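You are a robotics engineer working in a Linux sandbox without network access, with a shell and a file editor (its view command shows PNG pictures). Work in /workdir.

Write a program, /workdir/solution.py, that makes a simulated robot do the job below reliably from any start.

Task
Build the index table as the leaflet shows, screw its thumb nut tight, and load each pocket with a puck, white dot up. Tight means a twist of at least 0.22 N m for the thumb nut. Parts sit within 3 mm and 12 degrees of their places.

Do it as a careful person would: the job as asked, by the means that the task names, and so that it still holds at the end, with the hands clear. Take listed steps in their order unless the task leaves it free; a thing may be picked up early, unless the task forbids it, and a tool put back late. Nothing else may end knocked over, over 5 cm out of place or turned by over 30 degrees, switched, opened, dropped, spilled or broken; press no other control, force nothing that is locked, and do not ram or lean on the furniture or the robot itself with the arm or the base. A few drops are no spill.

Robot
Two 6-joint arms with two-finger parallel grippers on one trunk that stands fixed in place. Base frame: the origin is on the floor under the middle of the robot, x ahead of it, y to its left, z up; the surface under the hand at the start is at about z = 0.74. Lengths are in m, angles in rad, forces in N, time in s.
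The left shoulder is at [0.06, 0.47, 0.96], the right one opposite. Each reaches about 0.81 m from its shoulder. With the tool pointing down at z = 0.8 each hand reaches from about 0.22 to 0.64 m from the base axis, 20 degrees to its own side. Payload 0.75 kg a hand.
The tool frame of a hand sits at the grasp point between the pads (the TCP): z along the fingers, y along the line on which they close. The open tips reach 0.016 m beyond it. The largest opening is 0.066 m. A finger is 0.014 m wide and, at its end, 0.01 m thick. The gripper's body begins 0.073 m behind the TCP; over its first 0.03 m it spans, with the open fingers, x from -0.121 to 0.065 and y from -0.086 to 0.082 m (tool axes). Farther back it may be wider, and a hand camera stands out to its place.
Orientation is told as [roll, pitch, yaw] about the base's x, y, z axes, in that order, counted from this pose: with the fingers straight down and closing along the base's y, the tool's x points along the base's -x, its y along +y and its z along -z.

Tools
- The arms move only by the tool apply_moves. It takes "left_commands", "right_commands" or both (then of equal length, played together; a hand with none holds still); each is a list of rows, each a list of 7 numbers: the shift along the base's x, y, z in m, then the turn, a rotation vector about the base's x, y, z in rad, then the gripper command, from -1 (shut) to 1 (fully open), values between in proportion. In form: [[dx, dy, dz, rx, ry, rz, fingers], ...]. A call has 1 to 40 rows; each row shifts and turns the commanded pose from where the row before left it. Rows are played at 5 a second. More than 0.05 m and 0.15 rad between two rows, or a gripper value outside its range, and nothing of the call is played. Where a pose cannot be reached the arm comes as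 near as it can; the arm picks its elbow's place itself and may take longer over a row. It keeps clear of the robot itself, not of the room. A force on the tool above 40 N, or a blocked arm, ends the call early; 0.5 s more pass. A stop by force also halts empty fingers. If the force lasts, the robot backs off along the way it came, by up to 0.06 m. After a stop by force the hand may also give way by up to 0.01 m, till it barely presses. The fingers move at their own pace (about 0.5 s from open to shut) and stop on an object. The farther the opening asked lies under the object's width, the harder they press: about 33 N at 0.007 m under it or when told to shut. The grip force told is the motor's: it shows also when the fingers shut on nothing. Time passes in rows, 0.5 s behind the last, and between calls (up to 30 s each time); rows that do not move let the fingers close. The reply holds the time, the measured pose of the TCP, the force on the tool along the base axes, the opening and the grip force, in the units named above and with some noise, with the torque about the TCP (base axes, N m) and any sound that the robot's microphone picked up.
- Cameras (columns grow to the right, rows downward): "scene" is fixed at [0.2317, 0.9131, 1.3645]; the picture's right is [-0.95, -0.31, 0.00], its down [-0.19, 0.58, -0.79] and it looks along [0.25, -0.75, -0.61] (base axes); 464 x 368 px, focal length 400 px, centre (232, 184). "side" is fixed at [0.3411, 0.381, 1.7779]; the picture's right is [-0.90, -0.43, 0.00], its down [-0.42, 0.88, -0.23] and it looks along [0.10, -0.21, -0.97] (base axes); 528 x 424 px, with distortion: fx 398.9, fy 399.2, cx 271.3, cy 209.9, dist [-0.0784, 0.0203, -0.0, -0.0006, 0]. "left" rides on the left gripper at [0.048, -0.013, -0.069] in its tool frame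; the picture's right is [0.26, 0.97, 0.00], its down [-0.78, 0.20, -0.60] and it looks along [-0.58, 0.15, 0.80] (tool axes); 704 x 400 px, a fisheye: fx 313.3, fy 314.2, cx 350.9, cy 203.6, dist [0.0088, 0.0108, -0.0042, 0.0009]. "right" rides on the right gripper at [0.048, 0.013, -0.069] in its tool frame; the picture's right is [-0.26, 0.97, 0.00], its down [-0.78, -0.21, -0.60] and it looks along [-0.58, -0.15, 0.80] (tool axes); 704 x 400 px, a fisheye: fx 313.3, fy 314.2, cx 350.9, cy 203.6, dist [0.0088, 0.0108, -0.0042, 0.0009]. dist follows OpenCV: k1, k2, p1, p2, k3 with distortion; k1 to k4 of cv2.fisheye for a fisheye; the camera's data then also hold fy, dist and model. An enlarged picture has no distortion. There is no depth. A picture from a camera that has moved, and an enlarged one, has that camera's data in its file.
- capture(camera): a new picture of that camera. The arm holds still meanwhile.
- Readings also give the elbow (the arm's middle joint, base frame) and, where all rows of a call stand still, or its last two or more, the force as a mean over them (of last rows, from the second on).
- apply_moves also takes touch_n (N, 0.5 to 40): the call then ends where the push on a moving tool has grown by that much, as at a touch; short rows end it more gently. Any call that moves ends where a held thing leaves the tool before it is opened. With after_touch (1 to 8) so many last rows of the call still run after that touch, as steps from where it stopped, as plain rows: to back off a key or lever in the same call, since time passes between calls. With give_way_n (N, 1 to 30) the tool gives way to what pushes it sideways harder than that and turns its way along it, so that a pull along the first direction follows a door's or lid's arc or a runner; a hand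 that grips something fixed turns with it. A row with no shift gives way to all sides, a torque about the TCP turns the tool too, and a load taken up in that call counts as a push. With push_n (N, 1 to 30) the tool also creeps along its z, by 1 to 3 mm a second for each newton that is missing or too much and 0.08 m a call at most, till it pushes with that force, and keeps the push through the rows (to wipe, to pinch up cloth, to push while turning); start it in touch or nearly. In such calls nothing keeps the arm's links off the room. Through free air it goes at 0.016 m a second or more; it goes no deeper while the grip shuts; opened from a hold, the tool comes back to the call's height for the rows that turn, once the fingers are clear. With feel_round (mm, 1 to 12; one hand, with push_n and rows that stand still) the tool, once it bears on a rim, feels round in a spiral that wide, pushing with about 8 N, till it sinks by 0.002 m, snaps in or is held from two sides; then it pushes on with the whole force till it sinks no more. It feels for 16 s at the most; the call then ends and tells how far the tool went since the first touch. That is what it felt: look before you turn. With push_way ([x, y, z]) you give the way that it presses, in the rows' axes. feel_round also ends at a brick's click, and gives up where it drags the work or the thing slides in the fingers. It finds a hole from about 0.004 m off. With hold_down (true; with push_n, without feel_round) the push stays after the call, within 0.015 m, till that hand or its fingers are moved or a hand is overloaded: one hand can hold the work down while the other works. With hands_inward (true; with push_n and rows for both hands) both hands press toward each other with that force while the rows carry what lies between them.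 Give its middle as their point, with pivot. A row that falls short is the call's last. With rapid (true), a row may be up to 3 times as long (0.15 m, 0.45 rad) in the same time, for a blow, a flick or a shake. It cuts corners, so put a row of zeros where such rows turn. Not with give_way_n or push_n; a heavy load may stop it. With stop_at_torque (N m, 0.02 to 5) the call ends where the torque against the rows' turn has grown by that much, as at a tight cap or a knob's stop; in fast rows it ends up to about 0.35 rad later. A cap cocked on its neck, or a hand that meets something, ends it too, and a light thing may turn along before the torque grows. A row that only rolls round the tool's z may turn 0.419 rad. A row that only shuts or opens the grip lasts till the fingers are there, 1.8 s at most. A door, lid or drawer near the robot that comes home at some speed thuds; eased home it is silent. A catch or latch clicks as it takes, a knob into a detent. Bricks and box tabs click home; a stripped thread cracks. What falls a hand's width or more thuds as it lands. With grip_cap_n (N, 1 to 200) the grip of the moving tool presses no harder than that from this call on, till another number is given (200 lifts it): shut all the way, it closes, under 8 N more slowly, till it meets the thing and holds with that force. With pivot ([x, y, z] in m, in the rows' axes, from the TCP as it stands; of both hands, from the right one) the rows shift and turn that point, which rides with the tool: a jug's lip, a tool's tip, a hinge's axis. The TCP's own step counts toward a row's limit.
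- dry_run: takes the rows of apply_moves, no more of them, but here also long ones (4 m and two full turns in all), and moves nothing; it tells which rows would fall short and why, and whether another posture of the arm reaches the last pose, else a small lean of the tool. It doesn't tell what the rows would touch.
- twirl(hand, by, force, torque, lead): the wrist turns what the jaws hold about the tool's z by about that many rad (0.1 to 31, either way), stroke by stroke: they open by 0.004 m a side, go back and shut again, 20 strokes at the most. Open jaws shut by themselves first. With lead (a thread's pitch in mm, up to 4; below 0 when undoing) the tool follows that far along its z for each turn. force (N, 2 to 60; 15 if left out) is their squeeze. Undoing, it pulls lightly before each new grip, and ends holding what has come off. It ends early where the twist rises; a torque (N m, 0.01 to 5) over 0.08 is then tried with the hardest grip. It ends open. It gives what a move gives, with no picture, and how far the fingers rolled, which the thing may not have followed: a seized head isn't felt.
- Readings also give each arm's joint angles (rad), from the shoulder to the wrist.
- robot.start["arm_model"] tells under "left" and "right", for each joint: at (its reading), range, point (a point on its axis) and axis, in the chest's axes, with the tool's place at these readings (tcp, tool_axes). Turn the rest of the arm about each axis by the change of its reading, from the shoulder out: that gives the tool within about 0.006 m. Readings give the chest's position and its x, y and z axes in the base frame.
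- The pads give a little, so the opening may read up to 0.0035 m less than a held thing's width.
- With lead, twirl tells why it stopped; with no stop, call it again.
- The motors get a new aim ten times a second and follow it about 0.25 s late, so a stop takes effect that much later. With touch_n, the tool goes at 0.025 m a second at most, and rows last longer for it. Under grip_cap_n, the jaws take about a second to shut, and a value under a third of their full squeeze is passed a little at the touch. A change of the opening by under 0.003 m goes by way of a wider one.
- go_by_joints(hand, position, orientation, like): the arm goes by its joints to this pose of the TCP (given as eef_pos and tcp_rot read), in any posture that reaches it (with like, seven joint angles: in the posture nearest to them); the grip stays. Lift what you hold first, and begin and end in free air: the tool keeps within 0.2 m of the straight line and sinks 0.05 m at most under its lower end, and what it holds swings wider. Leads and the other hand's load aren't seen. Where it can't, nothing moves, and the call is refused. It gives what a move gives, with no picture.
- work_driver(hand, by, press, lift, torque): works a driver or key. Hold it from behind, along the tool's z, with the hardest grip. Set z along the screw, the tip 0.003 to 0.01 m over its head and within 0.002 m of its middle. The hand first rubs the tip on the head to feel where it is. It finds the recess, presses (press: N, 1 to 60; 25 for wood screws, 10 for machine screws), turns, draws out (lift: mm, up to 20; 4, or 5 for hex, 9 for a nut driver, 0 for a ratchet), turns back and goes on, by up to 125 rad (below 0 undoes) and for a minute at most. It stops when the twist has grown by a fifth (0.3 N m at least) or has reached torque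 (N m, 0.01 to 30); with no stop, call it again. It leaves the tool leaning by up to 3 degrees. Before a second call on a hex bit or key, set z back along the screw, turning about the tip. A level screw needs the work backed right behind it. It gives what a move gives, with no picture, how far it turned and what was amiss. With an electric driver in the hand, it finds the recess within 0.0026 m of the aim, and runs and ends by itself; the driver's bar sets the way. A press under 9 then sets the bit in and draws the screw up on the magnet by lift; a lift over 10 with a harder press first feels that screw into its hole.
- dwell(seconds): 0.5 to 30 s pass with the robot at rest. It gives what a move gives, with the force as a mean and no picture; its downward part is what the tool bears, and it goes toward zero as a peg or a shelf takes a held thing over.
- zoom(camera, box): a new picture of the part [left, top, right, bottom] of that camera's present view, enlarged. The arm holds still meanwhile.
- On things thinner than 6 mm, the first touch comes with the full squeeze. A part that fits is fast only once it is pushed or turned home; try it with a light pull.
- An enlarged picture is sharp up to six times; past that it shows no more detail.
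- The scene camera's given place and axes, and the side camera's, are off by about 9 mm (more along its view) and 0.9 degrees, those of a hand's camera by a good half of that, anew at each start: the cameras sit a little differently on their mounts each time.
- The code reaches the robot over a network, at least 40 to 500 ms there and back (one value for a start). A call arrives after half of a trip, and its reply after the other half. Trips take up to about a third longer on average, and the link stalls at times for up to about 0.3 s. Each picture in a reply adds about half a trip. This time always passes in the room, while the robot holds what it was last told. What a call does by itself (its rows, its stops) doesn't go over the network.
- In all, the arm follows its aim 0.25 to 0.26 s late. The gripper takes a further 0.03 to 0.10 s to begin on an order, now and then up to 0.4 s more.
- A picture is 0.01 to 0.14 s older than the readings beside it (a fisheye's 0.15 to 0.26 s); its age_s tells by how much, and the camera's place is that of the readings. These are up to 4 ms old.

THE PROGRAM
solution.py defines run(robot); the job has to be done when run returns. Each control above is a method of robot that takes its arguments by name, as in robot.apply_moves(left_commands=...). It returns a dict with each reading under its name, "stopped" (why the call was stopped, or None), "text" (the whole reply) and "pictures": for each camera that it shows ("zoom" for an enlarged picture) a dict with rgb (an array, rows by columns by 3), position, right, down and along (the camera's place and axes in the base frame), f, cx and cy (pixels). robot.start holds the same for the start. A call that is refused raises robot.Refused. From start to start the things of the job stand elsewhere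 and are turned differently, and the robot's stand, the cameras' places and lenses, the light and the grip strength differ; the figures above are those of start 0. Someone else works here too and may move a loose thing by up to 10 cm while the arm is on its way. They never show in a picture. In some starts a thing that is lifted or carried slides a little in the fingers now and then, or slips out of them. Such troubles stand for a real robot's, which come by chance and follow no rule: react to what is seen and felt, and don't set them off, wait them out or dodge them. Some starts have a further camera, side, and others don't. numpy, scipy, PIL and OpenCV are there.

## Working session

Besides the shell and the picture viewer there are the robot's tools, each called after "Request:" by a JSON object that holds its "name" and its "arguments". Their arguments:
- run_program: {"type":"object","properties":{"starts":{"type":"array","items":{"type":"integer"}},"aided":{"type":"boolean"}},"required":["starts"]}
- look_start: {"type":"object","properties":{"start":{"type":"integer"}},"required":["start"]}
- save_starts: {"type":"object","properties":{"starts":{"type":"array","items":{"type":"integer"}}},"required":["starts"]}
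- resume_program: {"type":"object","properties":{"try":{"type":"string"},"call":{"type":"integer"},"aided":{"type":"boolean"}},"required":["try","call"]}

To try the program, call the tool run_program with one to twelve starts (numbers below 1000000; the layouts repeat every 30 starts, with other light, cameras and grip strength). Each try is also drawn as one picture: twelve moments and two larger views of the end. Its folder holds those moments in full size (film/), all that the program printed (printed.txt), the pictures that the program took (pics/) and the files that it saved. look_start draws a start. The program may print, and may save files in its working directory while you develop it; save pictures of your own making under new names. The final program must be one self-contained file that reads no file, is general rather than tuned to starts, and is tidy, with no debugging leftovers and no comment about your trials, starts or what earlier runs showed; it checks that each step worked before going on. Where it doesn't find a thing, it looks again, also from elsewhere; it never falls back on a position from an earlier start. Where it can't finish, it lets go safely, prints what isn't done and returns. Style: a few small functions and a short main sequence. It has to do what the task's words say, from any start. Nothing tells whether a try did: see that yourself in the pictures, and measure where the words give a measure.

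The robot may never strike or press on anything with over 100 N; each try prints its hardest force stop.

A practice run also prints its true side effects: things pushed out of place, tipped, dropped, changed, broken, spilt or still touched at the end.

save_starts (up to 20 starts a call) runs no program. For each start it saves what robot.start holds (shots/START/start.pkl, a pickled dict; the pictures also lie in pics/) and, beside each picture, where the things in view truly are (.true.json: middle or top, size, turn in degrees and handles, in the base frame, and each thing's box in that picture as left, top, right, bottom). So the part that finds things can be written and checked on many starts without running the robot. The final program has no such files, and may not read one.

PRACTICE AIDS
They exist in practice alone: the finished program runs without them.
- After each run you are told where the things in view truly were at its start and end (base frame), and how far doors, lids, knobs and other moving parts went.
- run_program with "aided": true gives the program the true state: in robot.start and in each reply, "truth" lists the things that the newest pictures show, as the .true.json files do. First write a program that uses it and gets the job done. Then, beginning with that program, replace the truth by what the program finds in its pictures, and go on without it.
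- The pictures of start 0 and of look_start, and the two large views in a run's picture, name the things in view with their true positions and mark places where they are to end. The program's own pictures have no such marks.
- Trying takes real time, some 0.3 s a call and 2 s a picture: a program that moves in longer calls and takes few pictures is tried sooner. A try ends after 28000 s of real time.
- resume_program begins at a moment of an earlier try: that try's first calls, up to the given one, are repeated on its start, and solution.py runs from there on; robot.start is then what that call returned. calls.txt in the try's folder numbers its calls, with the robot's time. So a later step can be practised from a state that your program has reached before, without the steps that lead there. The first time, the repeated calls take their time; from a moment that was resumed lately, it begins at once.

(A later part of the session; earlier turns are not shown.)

Request:
{"name": "run_program", "arguments": {"starts": [65,38,41,44,49,31,32,33,34,36,37,39]}}

```text
start 65: the program ran to its end; ended at 2069 s after 1006 calls; force stops 0; side effects: none; picture: runs/033_start65/film.png
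truly, at the start (base frame, m): ball bearing middle [0.527, -0.076, 0.745], turned 35.0 degrees; spindle middle [0.47, -0.272, 0.803], turned -125.0 degrees; geneva cross middle [0.626, 0.013, 0.752], turned 118.0 degrees; drive crank middle [0.368, 0.095, 0.753], turned 15.0 degrees; spacer sleeve middle [0.327, -0.236, 0.748], turned 5.0 degrees; index disc middle [0.559, 0.23, 0.754], turned 1.0 degrees; clamp washer middle [0.334, -0.24, 0.76], turned -82.0 degrees; work puck middle [0.404, 0.425, 0.749], turned 122.0 degrees; work puck middle [0.424, 0.311, 0.749], turned 138.0 degrees; work puck middle [0.35, 0.202, 0.749], turned -63.0 degrees; work puck middle [0.323, -0.042, 0.749], turned 0.0 degrees; thumb nut middle [0.311, -0.106, 0.75], turned -87.0 degrees; peg board middle [0.509, -0.216, 0.754], turned -125.0 degrees
truly, at the end (base frame, m): ball bearing middle [0.505, 0.065, 0.775], turned 2.0 degrees; spindle middle [0.505, 0.065, 0.812], turned 44.0 degrees; geneva cross middle [0.505, 0.065, 0.796], turned 137.0 degrees; drive crank middle [0.505, 0.006, 0.793], turned -90.0 degrees; spacer sleeve middle [0.505, 0.065, 0.815], turned 43.0 degrees; index disc middle [0.505, 0.065, 0.837], turned -49.0 degrees; clamp washer middle [0.505, 0.065, 0.855], turned -34.0 degrees; work puck middle [0.509, 0.12, 0.837], turned 62.0 degrees; work puck middle [0.45, 0.069, 0.837], turned 137.0 degrees; work puck middle [0.56, 0.063, 0.837], turned -41.0 degrees; work puck middle [0.501, 0.011, 0.837], turned -9.0 degrees; thumb nut middle [0.505, 0.065, 0.869], turned -30.0 degrees

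start 38: the program ran to its end; ended at 1452 s after 667 calls; force stops 0; side effects: none; picture: runs/033_start38/film.png
truly, at the start (base frame, m): ball bearing middle [0.628, 0.243, 0.745], turned 143.0 degrees; spindle middle [0.626, -0.184, 0.803], turned -75.0 degrees; geneva cross middle [0.39, 0.039, 0.751], turned -28.0 degrees; drive crank middle [0.573, -0.291, 0.753], turned 143.0 degrees; spacer sleeve middle [0.442, -0.265, 0.748], turned -60.0 degrees; index disc middle [0.534, 0.388, 0.754], turned 83.0 degrees; clamp washer middle [0.689, -0.21, 0.744], turned -178.0 degrees; work puck middle [0.388, 0.315, 0.749], turned -130.0 degrees; work puck middle [0.347, 0.213, 0.749], turned -46.0 degrees; work puck middle [0.361, 0.147, 0.749], turned 67.0 degrees; work puck middle [0.31, 0.308, 0.749], turned 155.0 degrees; thumb nut middle [0.481, 0.033, 0.75], turned 162.0 degrees
truly, at the end (base frame, m): ball bearing middle [0.505, 0.165, 0.775], turned 90.0 degrees; spindle middle [0.505, 0.165, 0.812], turned -46.0 degrees; geneva cross middle [0.505, 0.165, 0.796], turned -43.0 degrees; drive crank middle [0.505, 0.106, 0.793], turned -89.0 degrees; spacer sleeve middle [0.505, 0.165, 0.815], turned -10.0 degrees; index disc middle [0.505, 0.165, 0.837], turned 41.0 degrees; clamp washer middle [0.506, 0.165, 0.855], turned -105.0 degrees; work puck middle [0.51, 0.221, 0.837], turned -180.0 degrees; work puck middle [0.503, 0.11, 0.837], turned -56.0 degrees; work puck middle [0.56, 0.162, 0.837], turned 66.0 degrees; work puck middle [0.451, 0.169, 0.837], turned 162.0 degrees; thumb nut middle [0.505, 0.165, 0.869], turned -68.0 degrees

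start 41: the program ran to its end; ended at 1370 s after 745 calls; force stops 0; side effects: none; picture: runs/033_start41/film.png
truly, at the start (base frame, m): ball bearing middle [0.491, 0.111, 0.757], turned -55.0 degrees; spindle middle [0.495, -0.07, 0.803], turned -92.0 degrees; geneva cross middle [0.397, 0.032, 0.751], turned -84.0 degrees; drive crank middle [0.6, 0.087, 0.753], turned -91.0 degrees; spacer sleeve middle [0.245, -0.095, 0.748], turned 106.0 degrees; index disc middle [0.501, 0.549, 0.754], turned -163.0 degrees; clamp washer middle [0.565, -0.082, 0.744], turned -167.0 degrees; work puck middle [0.488, 0.374, 0.749], turned 145.0 degrees; work puck middle [0.609, 0.26, 0.749], turned 30.0 degrees; work puck middle [0.32, 0.166, 0.749], turned 25.0 degrees; work puck middle [0.307, 0.255, 0.749], turned -4.0 degrees; thumb nut middle [0.368, -0.068, 0.75], turned 116.0 degrees; peg board middle [0.497, -0.003, 0.754], turned -92.0 degrees; leaflet middle [0.777, 0.19, 0.873], turned -91.0 degrees
truly, at the end (base frame, m): ball bearing middle [0.455, 0.215, 0.775], turned 105.0 degrees; spindle middle [0.455, 0.215, 0.812], turned -137.0 degrees; geneva cross middle [0.455, 0.215, 0.796], turned -43.0 degrees; drive crank middle [0.456, 0.156, 0.793], turned -86.0 degrees; spacer sleeve middle [0.455, 0.215, 0.815], turned 34.0 degrees; index disc middle [0.455, 0.215, 0.837], turned 130.0 degrees; clamp washer middle [0.455, 0.215, 0.855], turned -116.0 degrees; work puck middle [0.46, 0.269, 0.837], turned 136.0 degrees; work puck middle [0.51, 0.21, 0.837], turned 173.0 degrees; work puck middle [0.45, 0.16, 0.837], turned -64.0 degrees; work puck middle [0.4, 0.219, 0.837], turned -2.0 degrees; thumb nut middle [0.455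, 0.215, 0.869], turned -87.0 degrees

start 44: the program ran to its end; ended at 1305 s after 707 calls; force stops 0; side effects: none; picture: runs/033_start44/film.png
truly, at the start (base frame, m): ball bearing middle [0.408, 0.183, 0.745], turned -149.0 degrees; spindle middle [0.631, -0.06, 0.803], turned -93.0 degrees; geneva cross middle [0.466, -0.042, 0.751], turned -90.0 degrees; drive crank middle [0.658, -0.155, 0.753], turned -74.0 degrees; spacer sleeve middle [0.503, 0.091, 0.748], turned -15.0 degrees; index disc middle [0.547, 0.477, 0.754], turned -62.0 degrees; clamp washer middle [0.581, -0.081, 0.748], turned -35.0 degrees; work puck middle [0.362, 0.471, 0.749], turned 178.0 degrees; work puck middle [0.352, 0.406, 0.749], turned -8.0 degrees; work puck middle [0.627, 0.22, 0.749], turned -73.0 degrees; work puck middle [0.325, 0.194, 0.749], turned -89.0 degrees; thumb nut middle [0.328, 0.128, 0.75], turned 61.0 degrees; peg board middle [0.635, 0.008, 0.754], turned -93.0 degrees
truly, at the end (base frame, m): ball bearing middle [0.505, 0.215, 0.775], turned 150.0 degrees; spindle middle [0.505, 0.215, 0.812], turned -49.0 degrees; geneva cross middle [0.505, 0.215, 0.796], turned -46.0 degrees; drive crank middle [0.505, 0.156, 0.793], turned -88.0 degrees; spacer sleeve middle [0.505, 0.215, 0.815], turned 29.0 degrees; index disc middle [0.505, 0.215, 0.837], turned -143.0 degrees; clamp washer middle [0.504, 0.215, 0.855], turned 37.0 degrees; work puck middle [0.512, 0.269, 0.837], turned 99.0 degrees; work puck middle [0.449, 0.221, 0.837], turned -28.0 degrees; work puck middle [0.498, 0.159, 0.837], turned -113.0 degrees; work puck middle [0.559, 0.208, 0.837], turned -92.0 degrees; thumb nut middle [0.505, 0.215, 0.869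], turned -116.0 degrees

start 49: the program ran to its end; ended at 1329 s after 677 calls; force stops 0; side effects: none; picture: runs/033_start49/film.png
truly, at the start (base frame, m): ball bearing middle [0.488, 0.018, 0.757], turned -178.0 degrees; spindle middle [0.469, -0.199, 0.803], turned -116.0 degrees; geneva cross middle [0.31, -0.077, 0.751], turned 98.0 degrees; drive crank middle [0.371, -0.195, 0.753], turned -94.0 degrees; spacer sleeve middle [0.328, 0.065, 0.748], turned -132.0 degrees; index disc middle [0.522, 0.304, 0.754], turned 175.0 degrees; clamp washer middle [0.624, -0.159, 0.744], turned 146.0 degrees; work puck middle [0.406, 0.152, 0.749], turned -68.0 degrees; work puck middle [0.35, 0.35, 0.749], turned -125.0 degrees; work puck middle [0.317, 0.43, 0.749], turned 39.0 degrees; work puck middle [0.393, 0.033, 0.749], turned -148.0 degrees; thumb nut middle [0.549, -0.315, 0.75], turned -78.0 degrees; peg board middle [0.499, -0.138, 0.754], turned -116.0 degrees
truly, at the end (base frame, m): ball bearing middle [0.505, 0.115, 0.775], turned -150.0 degrees; spindle middle [0.505, 0.115, 0.812], turned -48.0 degrees; geneva cross middle [0.505, 0.115, 0.796], turned 135.0 degrees; drive crank middle [0.506, 0.056, 0.793], turned -87.0 degrees; spacer sleeve middle [0.505, 0.115, 0.815], turned -115.0 degrees; index disc middle [0.505, 0.115, 0.837], turned 128.0 degrees; clamp washer middle [0.504, 0.115, 0.855], turned -164.0 degrees; work puck middle [0.512, 0.17, 0.837], turned -100.0 degrees; work puck middle [0.497, 0.06, 0.837], turned -17.0 degrees; work puck middle [0.447, 0.122, 0.837], turned 19.0 degrees; work puck middle [0.559, 0.109, 0.837], turned 169.0 degrees; thumb nut middle [0.505, 0.115, 0.869], turned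 -28.0 degrees

start 31: the program ran to its end; ended at 1497 s after 767 calls; force stops 0; side effects: none; picture: runs/033_start31/film.png
truly, at the start (base frame, m): ball bearing middle [0.62, -0.188, 0.745], turned 172.0 degrees; spindle middle [0.555, -0.273, 0.803], turned -90.0 degrees; geneva cross middle [0.409, -0.074, 0.751], turned -161.0 degrees; drive crank middle [0.439, -0.331, 0.753], turned -47.0 degrees; spacer sleeve middle [0.31, 0.092, 0.748], turned 101.0 degrees; index disc middle [0.511, 0.248, 0.754], turned 7.0 degrees; clamp washer middle [0.303, -0.068, 0.744], turned 55.0 degrees; work puck middle [0.336, 0.305, 0.749], turned 35.0 degrees; work puck middle [0.315, 0.458, 0.749], turned -117.0 degrees; work puck middle [0.37, 0.234, 0.749], turned 160.0 degrees; work puck middle [0.44, -0.189, 0.749], turned 165.0 degrees; thumb nut middle [0.389, 0.104, 0.75], turned 104.0 degrees; peg board middle [0.555, -0.205, 0.754], turned -90.0 degrees
truly, at the end (base frame, m): ball bearing middle [0.505, 0.065, 0.775], turned -156.0 degrees; spindle middle [0.505, 0.065, 0.812], turned -50.0 degrees; geneva cross middle [0.505, 0.065, 0.796], turned -136.0 degrees; drive crank middle [0.505, 0.006, 0.793], turned -90.0 degrees; spacer sleeve middle [0.505, 0.065, 0.815], turned 118.0 degrees; index disc middle [0.505, 0.065, 0.837], turned -52.0 degrees; clamp washer middle [0.505, 0.065, 0.855], turned 79.0 degrees; work puck middle [0.449, 0.072, 0.837], turned 36.0 degrees; work puck middle [0.512, 0.119, 0.837], turned 163.0 degrees; work puck middle [0.562, 0.058, 0.837], turned 169.0 degrees; work puck middle [0.498, 0.01, 0.837], turned 175.0 degrees; thumb nut middle [0.505, 0.065, 0.869], turned 168.0 degrees

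start 32: the program ran to its end; ended at 1465 s after 697 calls; force stops 0; side effects: none; picture: runs/033_start32/film.png
truly, at the start (base frame, m): ball bearing middle [0.547, 0.11, 0.745], turned -72.0 degrees; spindle middle [0.49, -0.307, 0.803], turned -97.0 degrees; geneva cross middle [0.373, -0.251, 0.751], turned -162.0 degrees; drive crank middle [0.287, -0.125, 0.753], turned -116.0 degrees; spacer sleeve middle [0.361, -0.024, 0.748], turned 138.0 degrees; index disc middle [0.447, 0.272, 0.754], turned -136.0 degrees; clamp washer middle [0.58, -0.203, 0.744], turned 172.0 degrees; work puck middle [0.275, 0.313, 0.749], turned -157.0 degrees; work puck middle [0.574, 0.023, 0.749], turned 22.0 degrees; work puck middle [0.322, 0.111, 0.749], turned 152.0 degrees; work puck middle [0.265, 0.174, 0.749], turned 176.0 degrees; thumb nut middle [0.284, 0.043, 0.75], turned 31.0 degrees; peg board middle [0.498, -0.239, 0.754], turned -97.0 degrees
truly, at the end (base frame, m): ball bearing middle [0.455, 0.015, 0.775], turned -53.0 degrees; spindle middle [0.455, 0.015, 0.812], turned -48.0 degrees; geneva cross middle [0.455, 0.015, 0.796], turned -135.0 degrees; drive crank middle [0.455, -0.044, 0.793], turned -90.0 degrees; spacer sleeve middle [0.455, 0.015, 0.815], turned 105.0 degrees; index disc middle [0.455, 0.015, 0.837], turned -141.0 degrees; clamp washer middle [0.455, 0.015, 0.855], turned -177.0 degrees; work puck middle [0.398, 0.02, 0.837], turned -147.0 degrees; work puck middle [0.511, 0.01, 0.837], turned 30.0 degrees; work puck middle [0.459, 0.071, 0.837], turned 119.0 degrees; work puck middle [0.45, -0.042, 0.837], turned 90.0 degrees; thumb nut middle [0.455, 0.015, 0.869], turned 50.0 degrees; ring binder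 middle [0.675, 0.57, 0.899], turned -90.0 degrees

start 33: the program ran to its end; ended at 1440 s after 638 calls; force stops 0; side effects: none; picture: runs/033_start33/film.png
truly, at the start (base frame, m): ball bearing middle [0.626, -0.076, 0.745], turned -171.0 degrees; spindle middle [0.631, -0.186, 0.803], turned -54.0 degrees; geneva cross middle [0.372, -0.076, 0.751], turned -27.0 degrees; drive crank middle [0.438, -0.248, 0.753], turned 40.0 degrees; spacer sleeve middle [0.617, 0.177, 0.748], turned -24.0 degrees; index disc middle [0.554, 0.494, 0.754], turned 44.0 degrees; clamp washer middle [0.317, 0.09, 0.744], turned -42.0 degrees; work puck middle [0.412, 0.088, 0.749], turned -96.0 degrees; work puck middle [0.361, 0.242, 0.749], turned 122.0 degrees; work puck middle [0.645, 0.272, 0.749], turned 80.0 degrees; work puck middle [0.302, 0.379, 0.749], turned -163.0 degrees; thumb nut middle [0.278, -0.126, 0.75], turned 132.0 degrees; peg board middle [0.591, -0.131, 0.754], turned -54.0 degrees
truly, at the end (base frame, m): ball bearing middle [0.505, 0.165, 0.775], turned -132.0 degrees; spindle middle [0.505, 0.165, 0.812], turned 41.0 degrees; geneva cross middle [0.505, 0.165, 0.796], turned -46.0 degrees; drive crank middle [0.505, 0.106, 0.793], turned -91.0 degrees; spacer sleeve middle [0.505, 0.166, 0.815], turned -37.0 degrees; index disc middle [0.505, 0.165, 0.837], turned 38.0 degrees; clamp washer middle [0.505, 0.165, 0.855], turned -21.0 degrees; work puck middle [0.56, 0.16, 0.837], turned -119.0 degrees; work puck middle [0.498, 0.111, 0.837], turned 102.0 degrees; work puck middle [0.512, 0.221, 0.837], turned 8.0 degrees; work puck middle [0.45, 0.171, 0.837], turned -174.0 degrees; thumb nut middle [0.505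, 0.165, 0.869], turned -90.0 degrees

start 34: the program ran to its end; ended at 1302 s after 578 calls; force stops 0; side effects: none; picture: runs/033_start34/film.png
truly, at the start (base frame, m): ball bearing middle [0.432, 0.309, 0.745], turned -44.0 degrees; spindle middle [0.519, -0.059, 0.803], turned -110.0 degrees; geneva cross middle [0.334, 0.205, 0.751], turned -51.0 degrees; drive crank middle [0.3, -0.134, 0.753], turned -159.0 degrees; spacer sleeve middle [0.404, 0.002, 0.748], turned 97.0 degrees; index disc middle [0.534, 0.505, 0.754], turned -169.0 degrees; clamp washer middle [0.492, -0.209, 0.744], turned 145.0 degrees; work puck middle [0.356, 0.416, 0.749], turned -11.0 degrees; work puck middle [0.328, 0.307, 0.749], turned 126.0 degrees; work puck middle [0.274, 0.397, 0.749], turned 116.0 degrees; work puck middle [0.345, 0.098, 0.749], turned -101.0 degrees; thumb nut middle [0.305, -0.023, 0.75], turned 88.0 degrees; peg board middle [0.542, 0.005, 0.754], turned -110.0 degrees
truly, at the end (base frame, m): ball bearing middle [0.455, 0.215, 0.775], turned -23.0 degrees; spindle middle [0.455, 0.215, 0.812], turned 133.0 degrees; geneva cross middle [0.455, 0.215, 0.796], turned -43.0 degrees; drive crank middle [0.455, 0.157, 0.793], turned -86.0 degrees; spacer sleeve middle [0.455, 0.216, 0.815], turned 114.0 degrees; index disc middle [0.455, 0.215, 0.837], turned 130.0 degrees; clamp washer middle [0.455, 0.216, 0.855], turned -152.0 degrees; work puck middle [0.399, 0.222, 0.837], turned -28.0 degrees; work puck middle [0.45, 0.161, 0.837], turned 97.0 degrees; work puck middle [0.46, 0.27, 0.837], turned 56.0 degrees; work puck middle [0.509, 0.21, 0.837], turned -151.0 degrees; thumb nut middle [0.455, 0.215, 0.869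], turned -80.0 degrees

start 36: the program ran to its end; ended at 1210 s after 613 calls; force stops 0; side effects: none; picture: runs/033_start36/film.png
truly, at the start (base frame, m): ball bearing middle [0.598, 0.287, 0.745], turned 69.0 degrees; spindle middle [0.492, -0.001, 0.803], turned -94.0 degrees; geneva cross middle [0.379, 0.16, 0.751], turned -100.0 degrees; drive crank middle [0.394, -0.01, 0.753], turned -52.0 degrees; spacer sleeve middle [0.263, 0.179, 0.748], turned -127.0 degrees; index disc middle [0.443, 0.626, 0.754], turned 174.0 degrees; clamp washer middle [0.278, 0.01, 0.744], turned -109.0 degrees; work puck middle [0.339, 0.493, 0.749], turned 22.0 degrees; work puck middle [0.464, 0.416, 0.749], turned 6.0 degrees; work puck middle [0.344, 0.316, 0.749], turned 118.0 degrees; work puck middle [0.275, 0.375, 0.749], turned -58.0 degrees; thumb nut middle [0.3, 0.242, 0.75], turned -38.0 degrees; peg board middle [0.497, 0.066, 0.754], turned -94.0 degrees
truly, at the end (base frame, m): ball bearing middle [0.455, 0.315, 0.775], turned 141.0 degrees; spindle middle [0.455, 0.315, 0.812], turned -137.0 degrees; geneva cross middle [0.455, 0.315, 0.796], turned -43.0 degrees; drive crank middle [0.455, 0.256, 0.793], turned -88.0 degrees; spacer sleeve middle [0.454, 0.316, 0.815], turned -98.0 degrees; index disc middle [0.455, 0.315, 0.837], turned 130.0 degrees; clamp washer middle [0.455, 0.315, 0.855], turned -76.0 degrees; work puck middle [0.399, 0.32, 0.837], turned 2.0 degrees; work puck middle [0.509, 0.311, 0.837], turned 36.0 degrees; work puck middle [0.46, 0.37, 0.837], turned 48.0 degrees; work puck middle [0.449, 0.259, 0.837], turned -106.0 degrees; thumb nut middle [0.455, 0.315, 0.869], turned 110.0 degrees

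start 37: the program ran to its end; ended at 1446 s after 673 calls; force stops 0; side effects: none; picture: runs/033_start37/film.png
truly, at the start (base frame, m): ball bearing middle [0.55, 0.1, 0.753], turned 162.0 degrees; spindle middle [0.542, -0.213, 0.803], turned -80.0 degrees; geneva cross middle [0.368, -0.282, 0.751], turned 27.0 degrees; drive crank middle [0.659, -0.181, 0.753], turned -14.0 degrees; spacer sleeve middle [0.338, 0.131, 0.748], turned 140.0 degrees; index disc middle [0.522, 0.293, 0.754], turned -152.0 degrees; clamp washer middle [0.43, -0.014, 0.744], turned 117.0 degrees; work puck middle [0.331, 0.346, 0.749], turned -177.0 degrees; work puck middle [0.317, 0.059, 0.749], turned -22.0 degrees; work puck middle [0.315, 0.461, 0.749], turned 3.0 degrees; work puck middle [0.31, -0.04, 0.749], turned -123.0 degrees; thumb nut middle [0.427, -0.097, 0.75], turned -178.0 degrees; peg board middle [0.531, -0.146, 0.754], turned -80.0 degrees
truly, at the end (base frame, m): ball bearing middle [0.455, 0.115, 0.775], turned 134.0 degrees; spindle middle [0.455, 0.115, 0.812], turned -51.0 degrees; geneva cross middle [0.455, 0.115, 0.796], turned 43.0 degrees; drive crank middle [0.455, 0.056, 0.793], turned -89.0 degrees; spacer sleeve middle [0.455, 0.115, 0.815], turned 144.0 degrees; index disc middle [0.455, 0.115, 0.837], turned -144.0 degrees; clamp washer middle [0.455, 0.115, 0.855], turned 77.0 degrees; work puck middle [0.447, 0.059, 0.837], turned 142.0 degrees; work puck middle [0.464, 0.17, 0.837], turned -107.0 degrees; work puck middle [0.399, 0.122, 0.837], turned -27.0 degrees; work puck middle [0.511, 0.106, 0.837], turned -104.0 degrees; thumb nut middle [0.455, 0.115, 0.869], turned 154.0 degrees

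start 39: the program ran to its end; ended at 1289 s after 565 calls; force stops 0; side effects: none; picture: runs/033_start39/film.png
truly, at the start (base frame, m): ball bearing middle [0.491, 0.155, 0.75], turned 19.0 degrees; spindle middle [0.607, 0.018, 0.803], turned -56.0 degrees; geneva cross middle [0.41, 0.121, 0.751], turned 103.0 degrees; drive crank middle [0.551, -0.165, 0.753], turned -55.0 degrees; spacer sleeve middle [0.405, 0.27, 0.748], turned 98.0 degrees; index disc middle [0.582, 0.629, 0.754], turned 91.0 degrees; clamp washer middle [0.284, 0.037, 0.744], turned 27.0 degrees; work puck middle [0.337, 0.464, 0.749], turned -98.0 degrees; work puck middle [0.404, 0.395, 0.749], turned -111.0 degrees; work puck middle [0.669, 0.281, 0.749], turned 126.0 degrees; work puck middle [0.384, 0.531, 0.749], turned -118.0 degrees; thumb nut middle [0.404, -0.047, 0.75], turned -86.0 degrees; peg board middle [0.569, 0.075, 0.754], turned -56.0 degrees
truly, at the end (base frame, m): ball bearing middle [0.505, 0.315, 0.775], turned 107.0 degrees; spindle middle [0.505, 0.315, 0.812], turned -138.0 degrees; geneva cross middle [0.505, 0.315, 0.796], turned 135.0 degrees; drive crank middle [0.505, 0.256, 0.793], turned -86.0 degrees; spacer sleeve middle [0.505, 0.315, 0.815], turned 94.0 degrees; index disc middle [0.505, 0.315, 0.837], turned 38.0 degrees; clamp washer middle [0.505, 0.316, 0.855], turned 60.0 degrees; work puck middle [0.5, 0.26, 0.837], turned -161.0 degrees; work puck middle [0.512, 0.371, 0.837], turned -132.0 degrees; work puck middle [0.561, 0.31, 0.837], turned 148.0 degrees; work puck middle [0.45, 0.322, 0.837], turned -148.0 degrees; thumb nut middle [0.505, 0.315, 0.869], turned 101.0 degrees
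```

```bash
cd /workdir; cat dev/events.py; python3 dev/events.py 033 | cut -c1-220
```

```text
import sys,glob,re
for d in sorted(sum([glob.glob(f'/workdir/runs/{r}*') for r in sys.argv[1:]],[])):
    try: L=open(d+'/notes.txt').read().split('\n')
    except: continue
    out=[];n=0
    for l in L:
        if '] pick ' in l: n+=1
        m=re.match(r'\[(\d+)\] held ([a-z ]+) \[(.*?)\] \[(.*?)\] gap (.*)',l)
        if m:
            v=list(map(float,m[4].split()))
            if abs(v[2])>2 or abs(v[4])>60 or abs(v[0])>3.5: out.append(f'#{n}@{m[1]} {m[2].split()[-1]} x{v[0]} z{v[2]} t{v[4]}')
        elif l and not l.startswith('[') and not l.startswith(' ') and 'FINISHED' not in l: out.append(f'#{n} <{l[:75]}>')
    o=[]
    for x in out:
        if not o or o[-1]!=x: o.append(x)
    print(d.split('/')[-1],n,'picks;',' | '.join(o[:14]),L[-3][:20])
033_start31 14 picks; #3 <the drive crank is no longer where it was> FINISHED True
033_start32 15 picks;  FINISHED True
033_start33 16 picks; #14@563 puck x-2.6 z4.0 t92.4 FINISHED True
033_start34 14 picks;  FINISHED True
033_start36 15 picks; #2 <the left arm ended its move early: stopped in row 7 (left hand): the held t> FINISHED True
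033_start37 16 picks; #14@597 puck x-1.0 z0.2 t71.3 FINISHED True
033_start38 17 picks; #1@102 bearing x1.0 z2.1 t-2.1 | #12@403 nut x-0.3 z-2.2 t20.2 FINISHED True
033_start39 15 picks;  FINISHED True
033_start41 19 picks; #1 <the left arm ended its move early: stopped in row 7 (left hand): the held t> | #2 <the left arm ended its move early: stopped in row 7 (left hand): the held t> | #8@265 sleeve x1.6 z-0.7 t-63.2 
033_start44 17 picks;  FINISHED True
033_start49 16 picks;  FINISHED True
033_start65 20 picks; #13 <the nut has missed its thread> | #14 <the nut has missed its thread> FINISHED True
```

View /workdir/runs/033_start65/film.png

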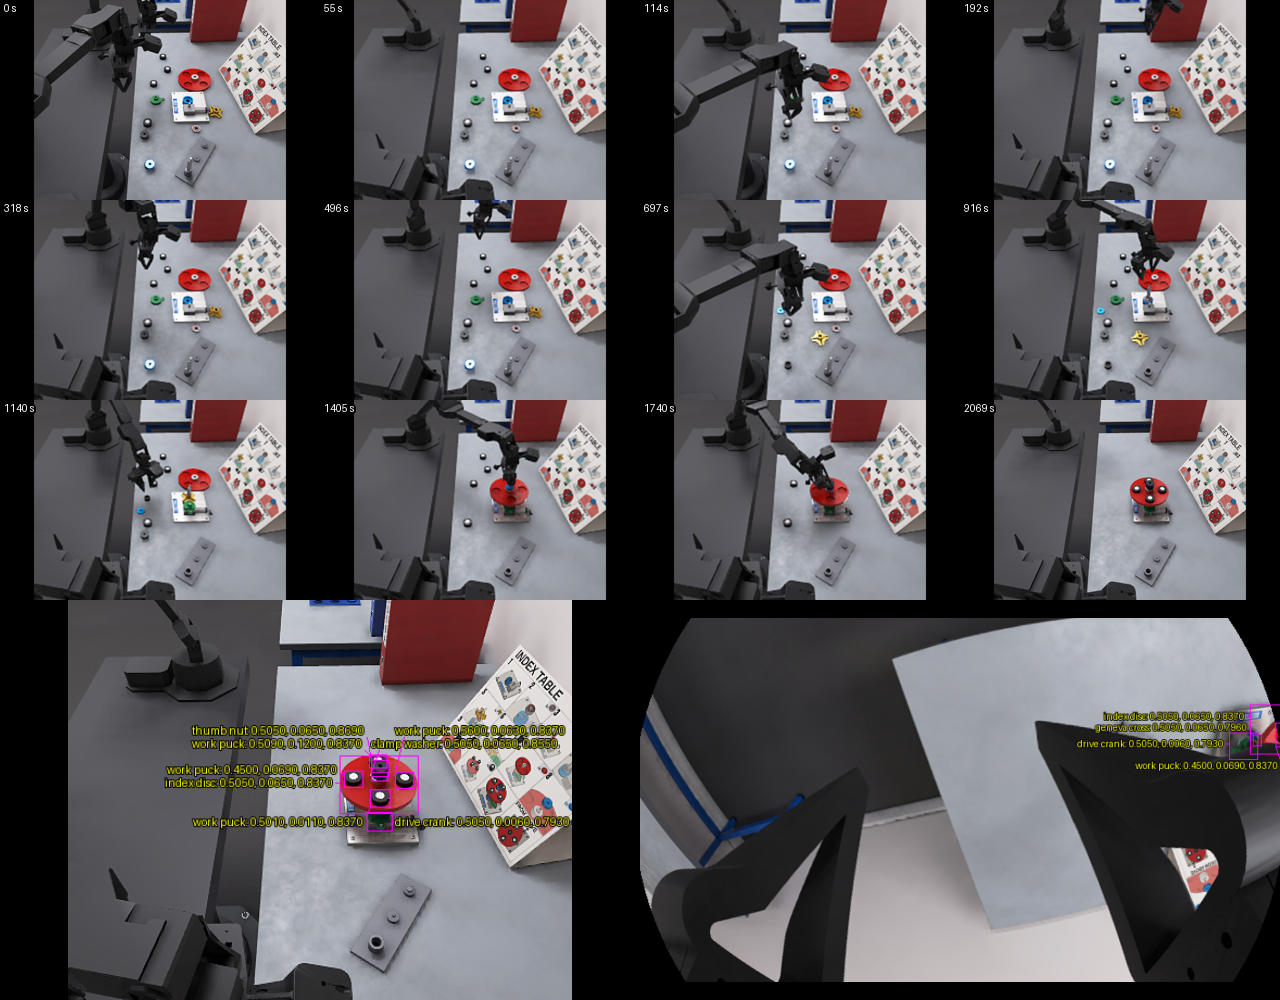

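```bash
cd /workdir; sed -n '/checkpoint clamp washer/,/checkpoint thumb nut/p' runs/033_start65/notes.txt | grep -v inspect | cut -c1-200; for d in runs/033_*; do echo $d; grep "thread\b" $d/notes.txt | cut -c1-100; grep " stroke " $d/notes.txt | tail -1 | cut -c1-200; done
```

```text
[624] == checkpoint clamp washer real 2002 s cpu 351 s sim 1318 s
[624] plan thumb nut left cost 2.79 2.79 lean 0.3 [0.5018 0.0640 0.8668]
[627] measure thumb nut 0.79 [-0.1 0.3 -5.2 6.0 2.7 -0.1]
[632] pick thumb nut [-0.2 0.3 0.4 0.8 1.3 0.8]
[634] lifted 0.0331 -1.9
[635] held thumb nut [0.83 0.83 0.83 0.83] [-1.1 0.5 -0.2 -1.2 13.2 0.0] gap 0.0339
[638] held thumb nut [0.87 0.87 0.87 0.87] [-0.2 0.5 0.1 0.8 1.8 0.0] gap 0.0339
[640]   lined up [0.3 0.4 0.0 1.8 -4.2 -1.9] 0.4
[641]   dip 0.0065 [-1.9 0.9 -0.5 -0.2 8.8 2.6] [-0.80 0.50 0.00]
[642]   sink 1.5 [-2.3 0.2 -0.6 0.5 6.9 -1.5] [-8.00 8.40 -3.60]
[646] held thumb nut [0.85 0.85 0.85 0.85] [-0.3 0.4 0.1 -1.2 9.9 -0.0] gap 0.0339
[646] thread 2.3000000000000003 [-3.2 0.4 -0.8 54.7 6.6 -2300.7]
the nut has missed its thread
[649] held thumb nut [0.82 0.82 0.82 0.82] [0.6 0.5 -0.4 0.5 -9.6 -0.0] gap 0.0339
[650]   sink 1.5 [4.1 -5.8 0.0 5.7 -10.1 -6.6] [-0.10 1.80 6.70]
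[654] measure thumb nut 0.77 [9.1 -9.9 0.5 9.3 -1.8 -0.5]
[654] plan thumb nut left cost 3.01 3.01 lean 0.2 [0.5018 0.0640 0.8668]
[657] measure thumb nut 0.78 [-0.2 0.1 -0.1 9.7 -2.6 0.0]
[659] pick thumb nut [-0.2 -0.9 -0.2 -5.1 -1.8 -0.3]
[661] lifted 0.0314 -3.0
[662] held thumb nut [0.82 0.82 0.82 0.82] [0.1 0.5 -0.1 2.5 8.6 0.0] gap 0.034
[665] held thumb nut [0.80 0.80 0.80 0.80] [0.1 0.5 -0.1 2.6 -0.9 -0.0] gap 0.034
[668]   lined up [-0.4 0.4 0.0 -0.1 5.9 2.0] -0.9
[669]   dip 0.0065 [0.3 0.8 -0.9 4.5 -9.3 -1.0] [5.80 -5.20 3.30]
[670]   sink 1.5 [-2.3 0.5 -0.6 5.7 3.6 1.9] [-7.80 8.60 -4.00]
[674] held thumb nut [0.81 0.81 0.81 0.81] [-0.2 0.4 0.0 -1.8 7.4 0.0] gap 0.034
[674] thread 1.6 [-2.2 1.3 -0.8 24.3 -10.9 -1590.2]
the nut has missed its thread
[677] held thumb nut [0.80 0.80 0.80 0.80] [0.1 0.5 -0.1 -0.5 -4.6 -0.0] gap 0.034
[678]   sink 1.5 [0.5 -0.5 -0.0 6.0 -3.5 6.8] [-1.60 3.10 4.80]
[682] measure thumb nut 0.77 [3.4 -3.4 0.5 9.4 -1.2 -0.0]
[682] plan thumb nut left cost 4.36 4.36 lean 0.3 [0.5018 0.0640 0.8668]
[685] measure thumb nut 0.75 [0.2 0.6 -0.0 3.7 -0.5 -0.0]
[689] pick thumb nut [0.1 0.3 0.2 -0.3 -3.9 -3.8]
[691] lifted 0.0332 -1.8
[692] held thumb nut [0.83 0.83 0.83 0.83] [-2.4 0.6 -0.3 6.2 21.4 -0.0] gap 0.0338
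[695] held thumb nut [0.82 0.82 0.82 0.82] [0.1 0.6 -0.1 7.6 -1.5 0.0] gap 0.0338
[699]   lined up [-0.4 0.1 0.0 4.2 -2.1 0.5] -1.2
[700]   dip 0.0065 [-1.0 0.7 -1.8 -1.8 8.7 -0.1] [-3.50 4.70 2.00]
[701]   sink 1.5 [-0.9 0.5 -0.7 -2.4 7.9 -0.1] [2.60 -0.50 5.60]
[705] held thumb nut [0.83 0.83 0.83 0.83] [-0.1 0.6 0.0 7.4 5.0 -0.0] gap 0.0338
[705] thread 1.2000000000000002 [-0.8 1.5 -1.1 2.2 -8.2 -1202.1]
[708] measure thumb nut 0.76 [-0.3 0.8 -0.6 11.0 -17.9 -0.0]
[708] stroke plan left 2.59 0.78
[711] measure thumb nut 0.83 [-1.8 -1.0 -0.2 -0.9 1.1 0.0]
[716] pick thumb nut [0.3 0.0 -0.3 -2.7 7.4 0.2]
[725] stroke 2.31 [0.00 0.12 0.28 0.41 0.45 0.37 0.46 0.34 0.38] 0.0337 [-1.6 -0.2 -0.3 0.1 -20.7 3.2]
[736] stroke 2.31 [0.41 0.45 0.37 0.46 0.34 0.38 0.14 0.08 0.19 0.37 0.29 0.29] 0.0346 [-0.9 0.2 0.0 1.4 -19.4 11.9]
[746] stroke 2.31 [0.14 0.08 0.19 0.37 0.29 0.29 0.03 0.11 0.35 0.33 0.25 0.32] 0.0343 [-0.4 0.7 -0.5 2.0 -21.4 8.2]
[756] stroke 2.31 [0.29 0.03 0.11 0.35 0.33 0.25 0.32 0.14 0.10 0.17 0.27 0.19] 0.0344 [-1.3 -0.2 -0.2 10.6 -25.1 0.9]
[765] stroke 2.31 [0.25 0.32 0.14 0.10 0.17 0.27 0.19 0.17 0.14 0.33 0.34 0.22] 0.0347 [-1.4 -0.2 -0.2 3.8 -22.4 6.3]
[774] stroke 2.31 [0.27 0.19 0.17 0.14 0.33 0.34 0.22 0.14 0.13 0.26 0.24 0.18] 0.0338 [-1.3 0.6 -0.2 4.7 -24.7 10.7]
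[784] stroke 2.31 [0.34 0.22 0.14 0.13 0.26 0.24 0.18 0.07 0.20 0.27 0.23 0.43] 0.0344 [-1.4 -0.4 -0.1 2.7 -22.4 7.3]
[794] stroke 2.31 [0.18 0.07 0.20 0.27 0.23 0.43 0.09 0.18 0.22 0.28 0.26 0.15] 0.0343 [-1.3 -0.2 -0.2 3.1 -23.7 7.7]
[803] stroke 2.31 [0.43 0.09 0.18 0.22 0.28 0.26 0.15 0.11 0.17 0.39 0.24 0.23] 0.0342 [-2.2 -0.2 0.0 -0.6 -26.2 4.9]
[812] stroke 2.31 [0.26 0.15 0.11 0.17 0.39 0.24 0.23 0.16 0.12 0.22 0.35 0.32] 0.0351 [-1.5 -0.4 0.2 1.2 -22.3 9.9]
[821] stroke 2.31 [0.24 0.23 0.16 0.12 0.22 0.35 0.32 0.10 0.10 0.23 0.28 0.22] 0.0342 [-1.0 0.4 -0.0 1.9 -26.9 -0.5]
[830] stroke 2.31 [0.35 0.32 0.10 0.10 0.23 0.28 0.22 0.12 0.10 0.36 0.24 0.39] 0.0345 [-2.4 -0.3 0.1 -1.4 -25.6 2.1]
[843] stroke 2.31 [0.36 0.24 0.39 0.21 0.18 0.27 0.54 0.45 0.37 0.41 0.34 0.18] 0.0345 [-1.0 0.6 0.0 -3.3 -23.4 1.6]
[853] stroke 2.31 [0.54 0.45 0.37 0.41 0.34 0.18 0.12 0.20 0.26 0.45 0.29 0.20] 0.034 [-2.4 -0.1 -0.2 -3.3 -22.6 2.8]
[864] stroke 2.31 [0.20 0.26 0.45 0.29 0.20 0.17 0.25 0.36 0.35 0.52 0.32 0.30] 0.0348 [-1.2 0.7 -0.3 -0.7 -22.6 5.4]
[872] stroke 1.64 [0.20 0.17 0.25 0.36 0.35 0.52 0.32 0.30 0.13 0.10 0.72 0.79] 0.0339 [0.8 -0.1 0.1 1.0 -15.9 10.0]
[880] measure thumb nut 0.8 [1.2 0.5 0.7 7.7 10.7 0.0]
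[880] == checkpoint thumb nut real 2723 s cpu 372 s sim 1822 s
runs/033_start31
[442] thread 2.3000000000000003 [-1.4 0.5 -0.5 26.7 -0.7 -2305.1]
[630] stroke 0.92 [0.13 0.16 0.03 0.20 0.27 0.40 0.35 0.27 0.47 0.48 0.54 0.57] 0.034 [4.2 1.4 -0.6 4.5 -6.1 23.9]
runs/033_start32
[363] thread 2.1 [-0.6 0.7 -0.2 15.9 2.8 -2084.6]
[535] stroke 1.25 [0.14 0.10 0.15 0.19 0.11 0.18 0.20 0.31 0.28 0.27 0.52 0.50] 0.0341 [1.7 2.5 -0.4 -4.2 -8.7 33.5]
runs/033_start33
[383] thread 4.1000000000000005 [0.3 -0.5 -0.3 -5.5 -20.3 2172.5]
[503] stroke 5.24 [0.15 0.10 0.11 0.21 0.21 0.29 0.33 0.36 0.46 0.45 0.54 0.58] 0.0339 [2.7 0.7 -0.7 4.0 -5.7 24.2]
runs/033_start34
[355] thread 5.7 [0.9 1.5 -0.7 -11.2 -5.7 589.7]
[464] stroke 4.1 [0.17 0.25 0.37 0.39 0.45 0.42 0.47 0.42 0.36 0.43 0.49 0.53] 0.0339 [1.2 0.7 0.3 17.2 -0.4 23.6]
runs/033_start36
[388] thread 5.7 [-0.5 0.4 -0.9 -3.6 -12.5 587.2]
[494] stroke 3.69 [0.08 0.11 0.13 0.15 0.21 0.25 0.23 0.40 0.43 0.46 0.48 0.52] 0.0347 [1.2 -0.7 -0.5 -9.6 -4.7 30.7]
runs/033_start37
[377] thread 3.7 [-0.8 0.4 -0.2 -19.1 -7.6 2583.8]
[500] stroke 2.86 [0.10 0.10 0.12 0.10 0.17 0.15 0.30 0.32 0.44 0.37 0.49 0.50] 0.0339 [1.2 2.1 -0.5 4.3 -3.2 27.9]
runs/033_start38
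[421] thread 5.6000000000000005 [1.0 0.0 -0.9 -2.0 -6.3 683.6]
[538] stroke 4.76 [0.14 0.17 0.20 0.23 0.37 0.45 0.45 0.47 0.50 0.48 0.56 0.56] 0.0338 [2.1 1.1 -1.0 -5.0 -13.8 24.6]
runs/033_start39
[337] thread 5.7 [-0.7 0.1 -0.9 0.3 -20.0 587.6]
[444] stroke 3.81 [0.08 0.10 0.09 0.13 0.24 0.29 0.37 0.44 0.43 0.46 0.53 0.56] 0.0346 [-0.2 1.8 -0.3 4.5 6.6 25.0]
runs/033_start41
[424] thread 5.7 [-2.9 2.2 0.2 -29.4 -31.2 589.8]
the nut has missed its thread
[468] thread 5.2 [0.6 -0.7 -0.7 8.2 -1.5 1095.4]
[579] stroke 1.53 [0.13 0.16 0.13 0.16 0.21 0.22 0.22 0.40 0.40 0.48 0.53 0.55] 0.034 [0.6 2.0 0.1 -3.3 10.5 20.0]
runs/033_start44
[473] thread 5.7 [-0.8 1.4 -0.7 -18.8 -16.1 594.4]
[582] stroke 3.57 [0.10 0.14 0.15 0.20 0.22 0.25 0.31 0.39 0.42 0.45 0.50 0.53] 0.0341 [0.8 1.4 -0.8 2.6 0.5 31.2]
runs/033_start49
[412] thread 5.7 [-1.2 -0.0 -0.0 -17.0 -30.9 588.3]
[543] stroke 1.41 [0.16 0.11 0.19 0.23 0.30 0.34 0.37 0.43 0.38 0.40 0.53 0.51] 0.0337 [1.2 1.2 -0.2 2.8 5.6 26.4]
runs/033_start65
[646] thread 2.3000000000000003 [-3.2 0.4 -0.8 54.7 6.6 -2300.7]
the nut has missed its thread
[674] thread 1.6 [-2.2 1.3 -0.8 24.3 -10.9 -1590.2]
the nut has missed its thread
[705] thread 1.2000000000000002 [-0.8 1.5 -1.1 2.2 -8.2 -1202.1]
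[872] stroke 1.64 [0.20 0.17 0.25 0.36 0.35 0.52 0.32 0.30 0.13 0.10 0.72 0.79] 0.0339 [0.8 -0.1 0.1 1.0 -15.9 10.0]
```

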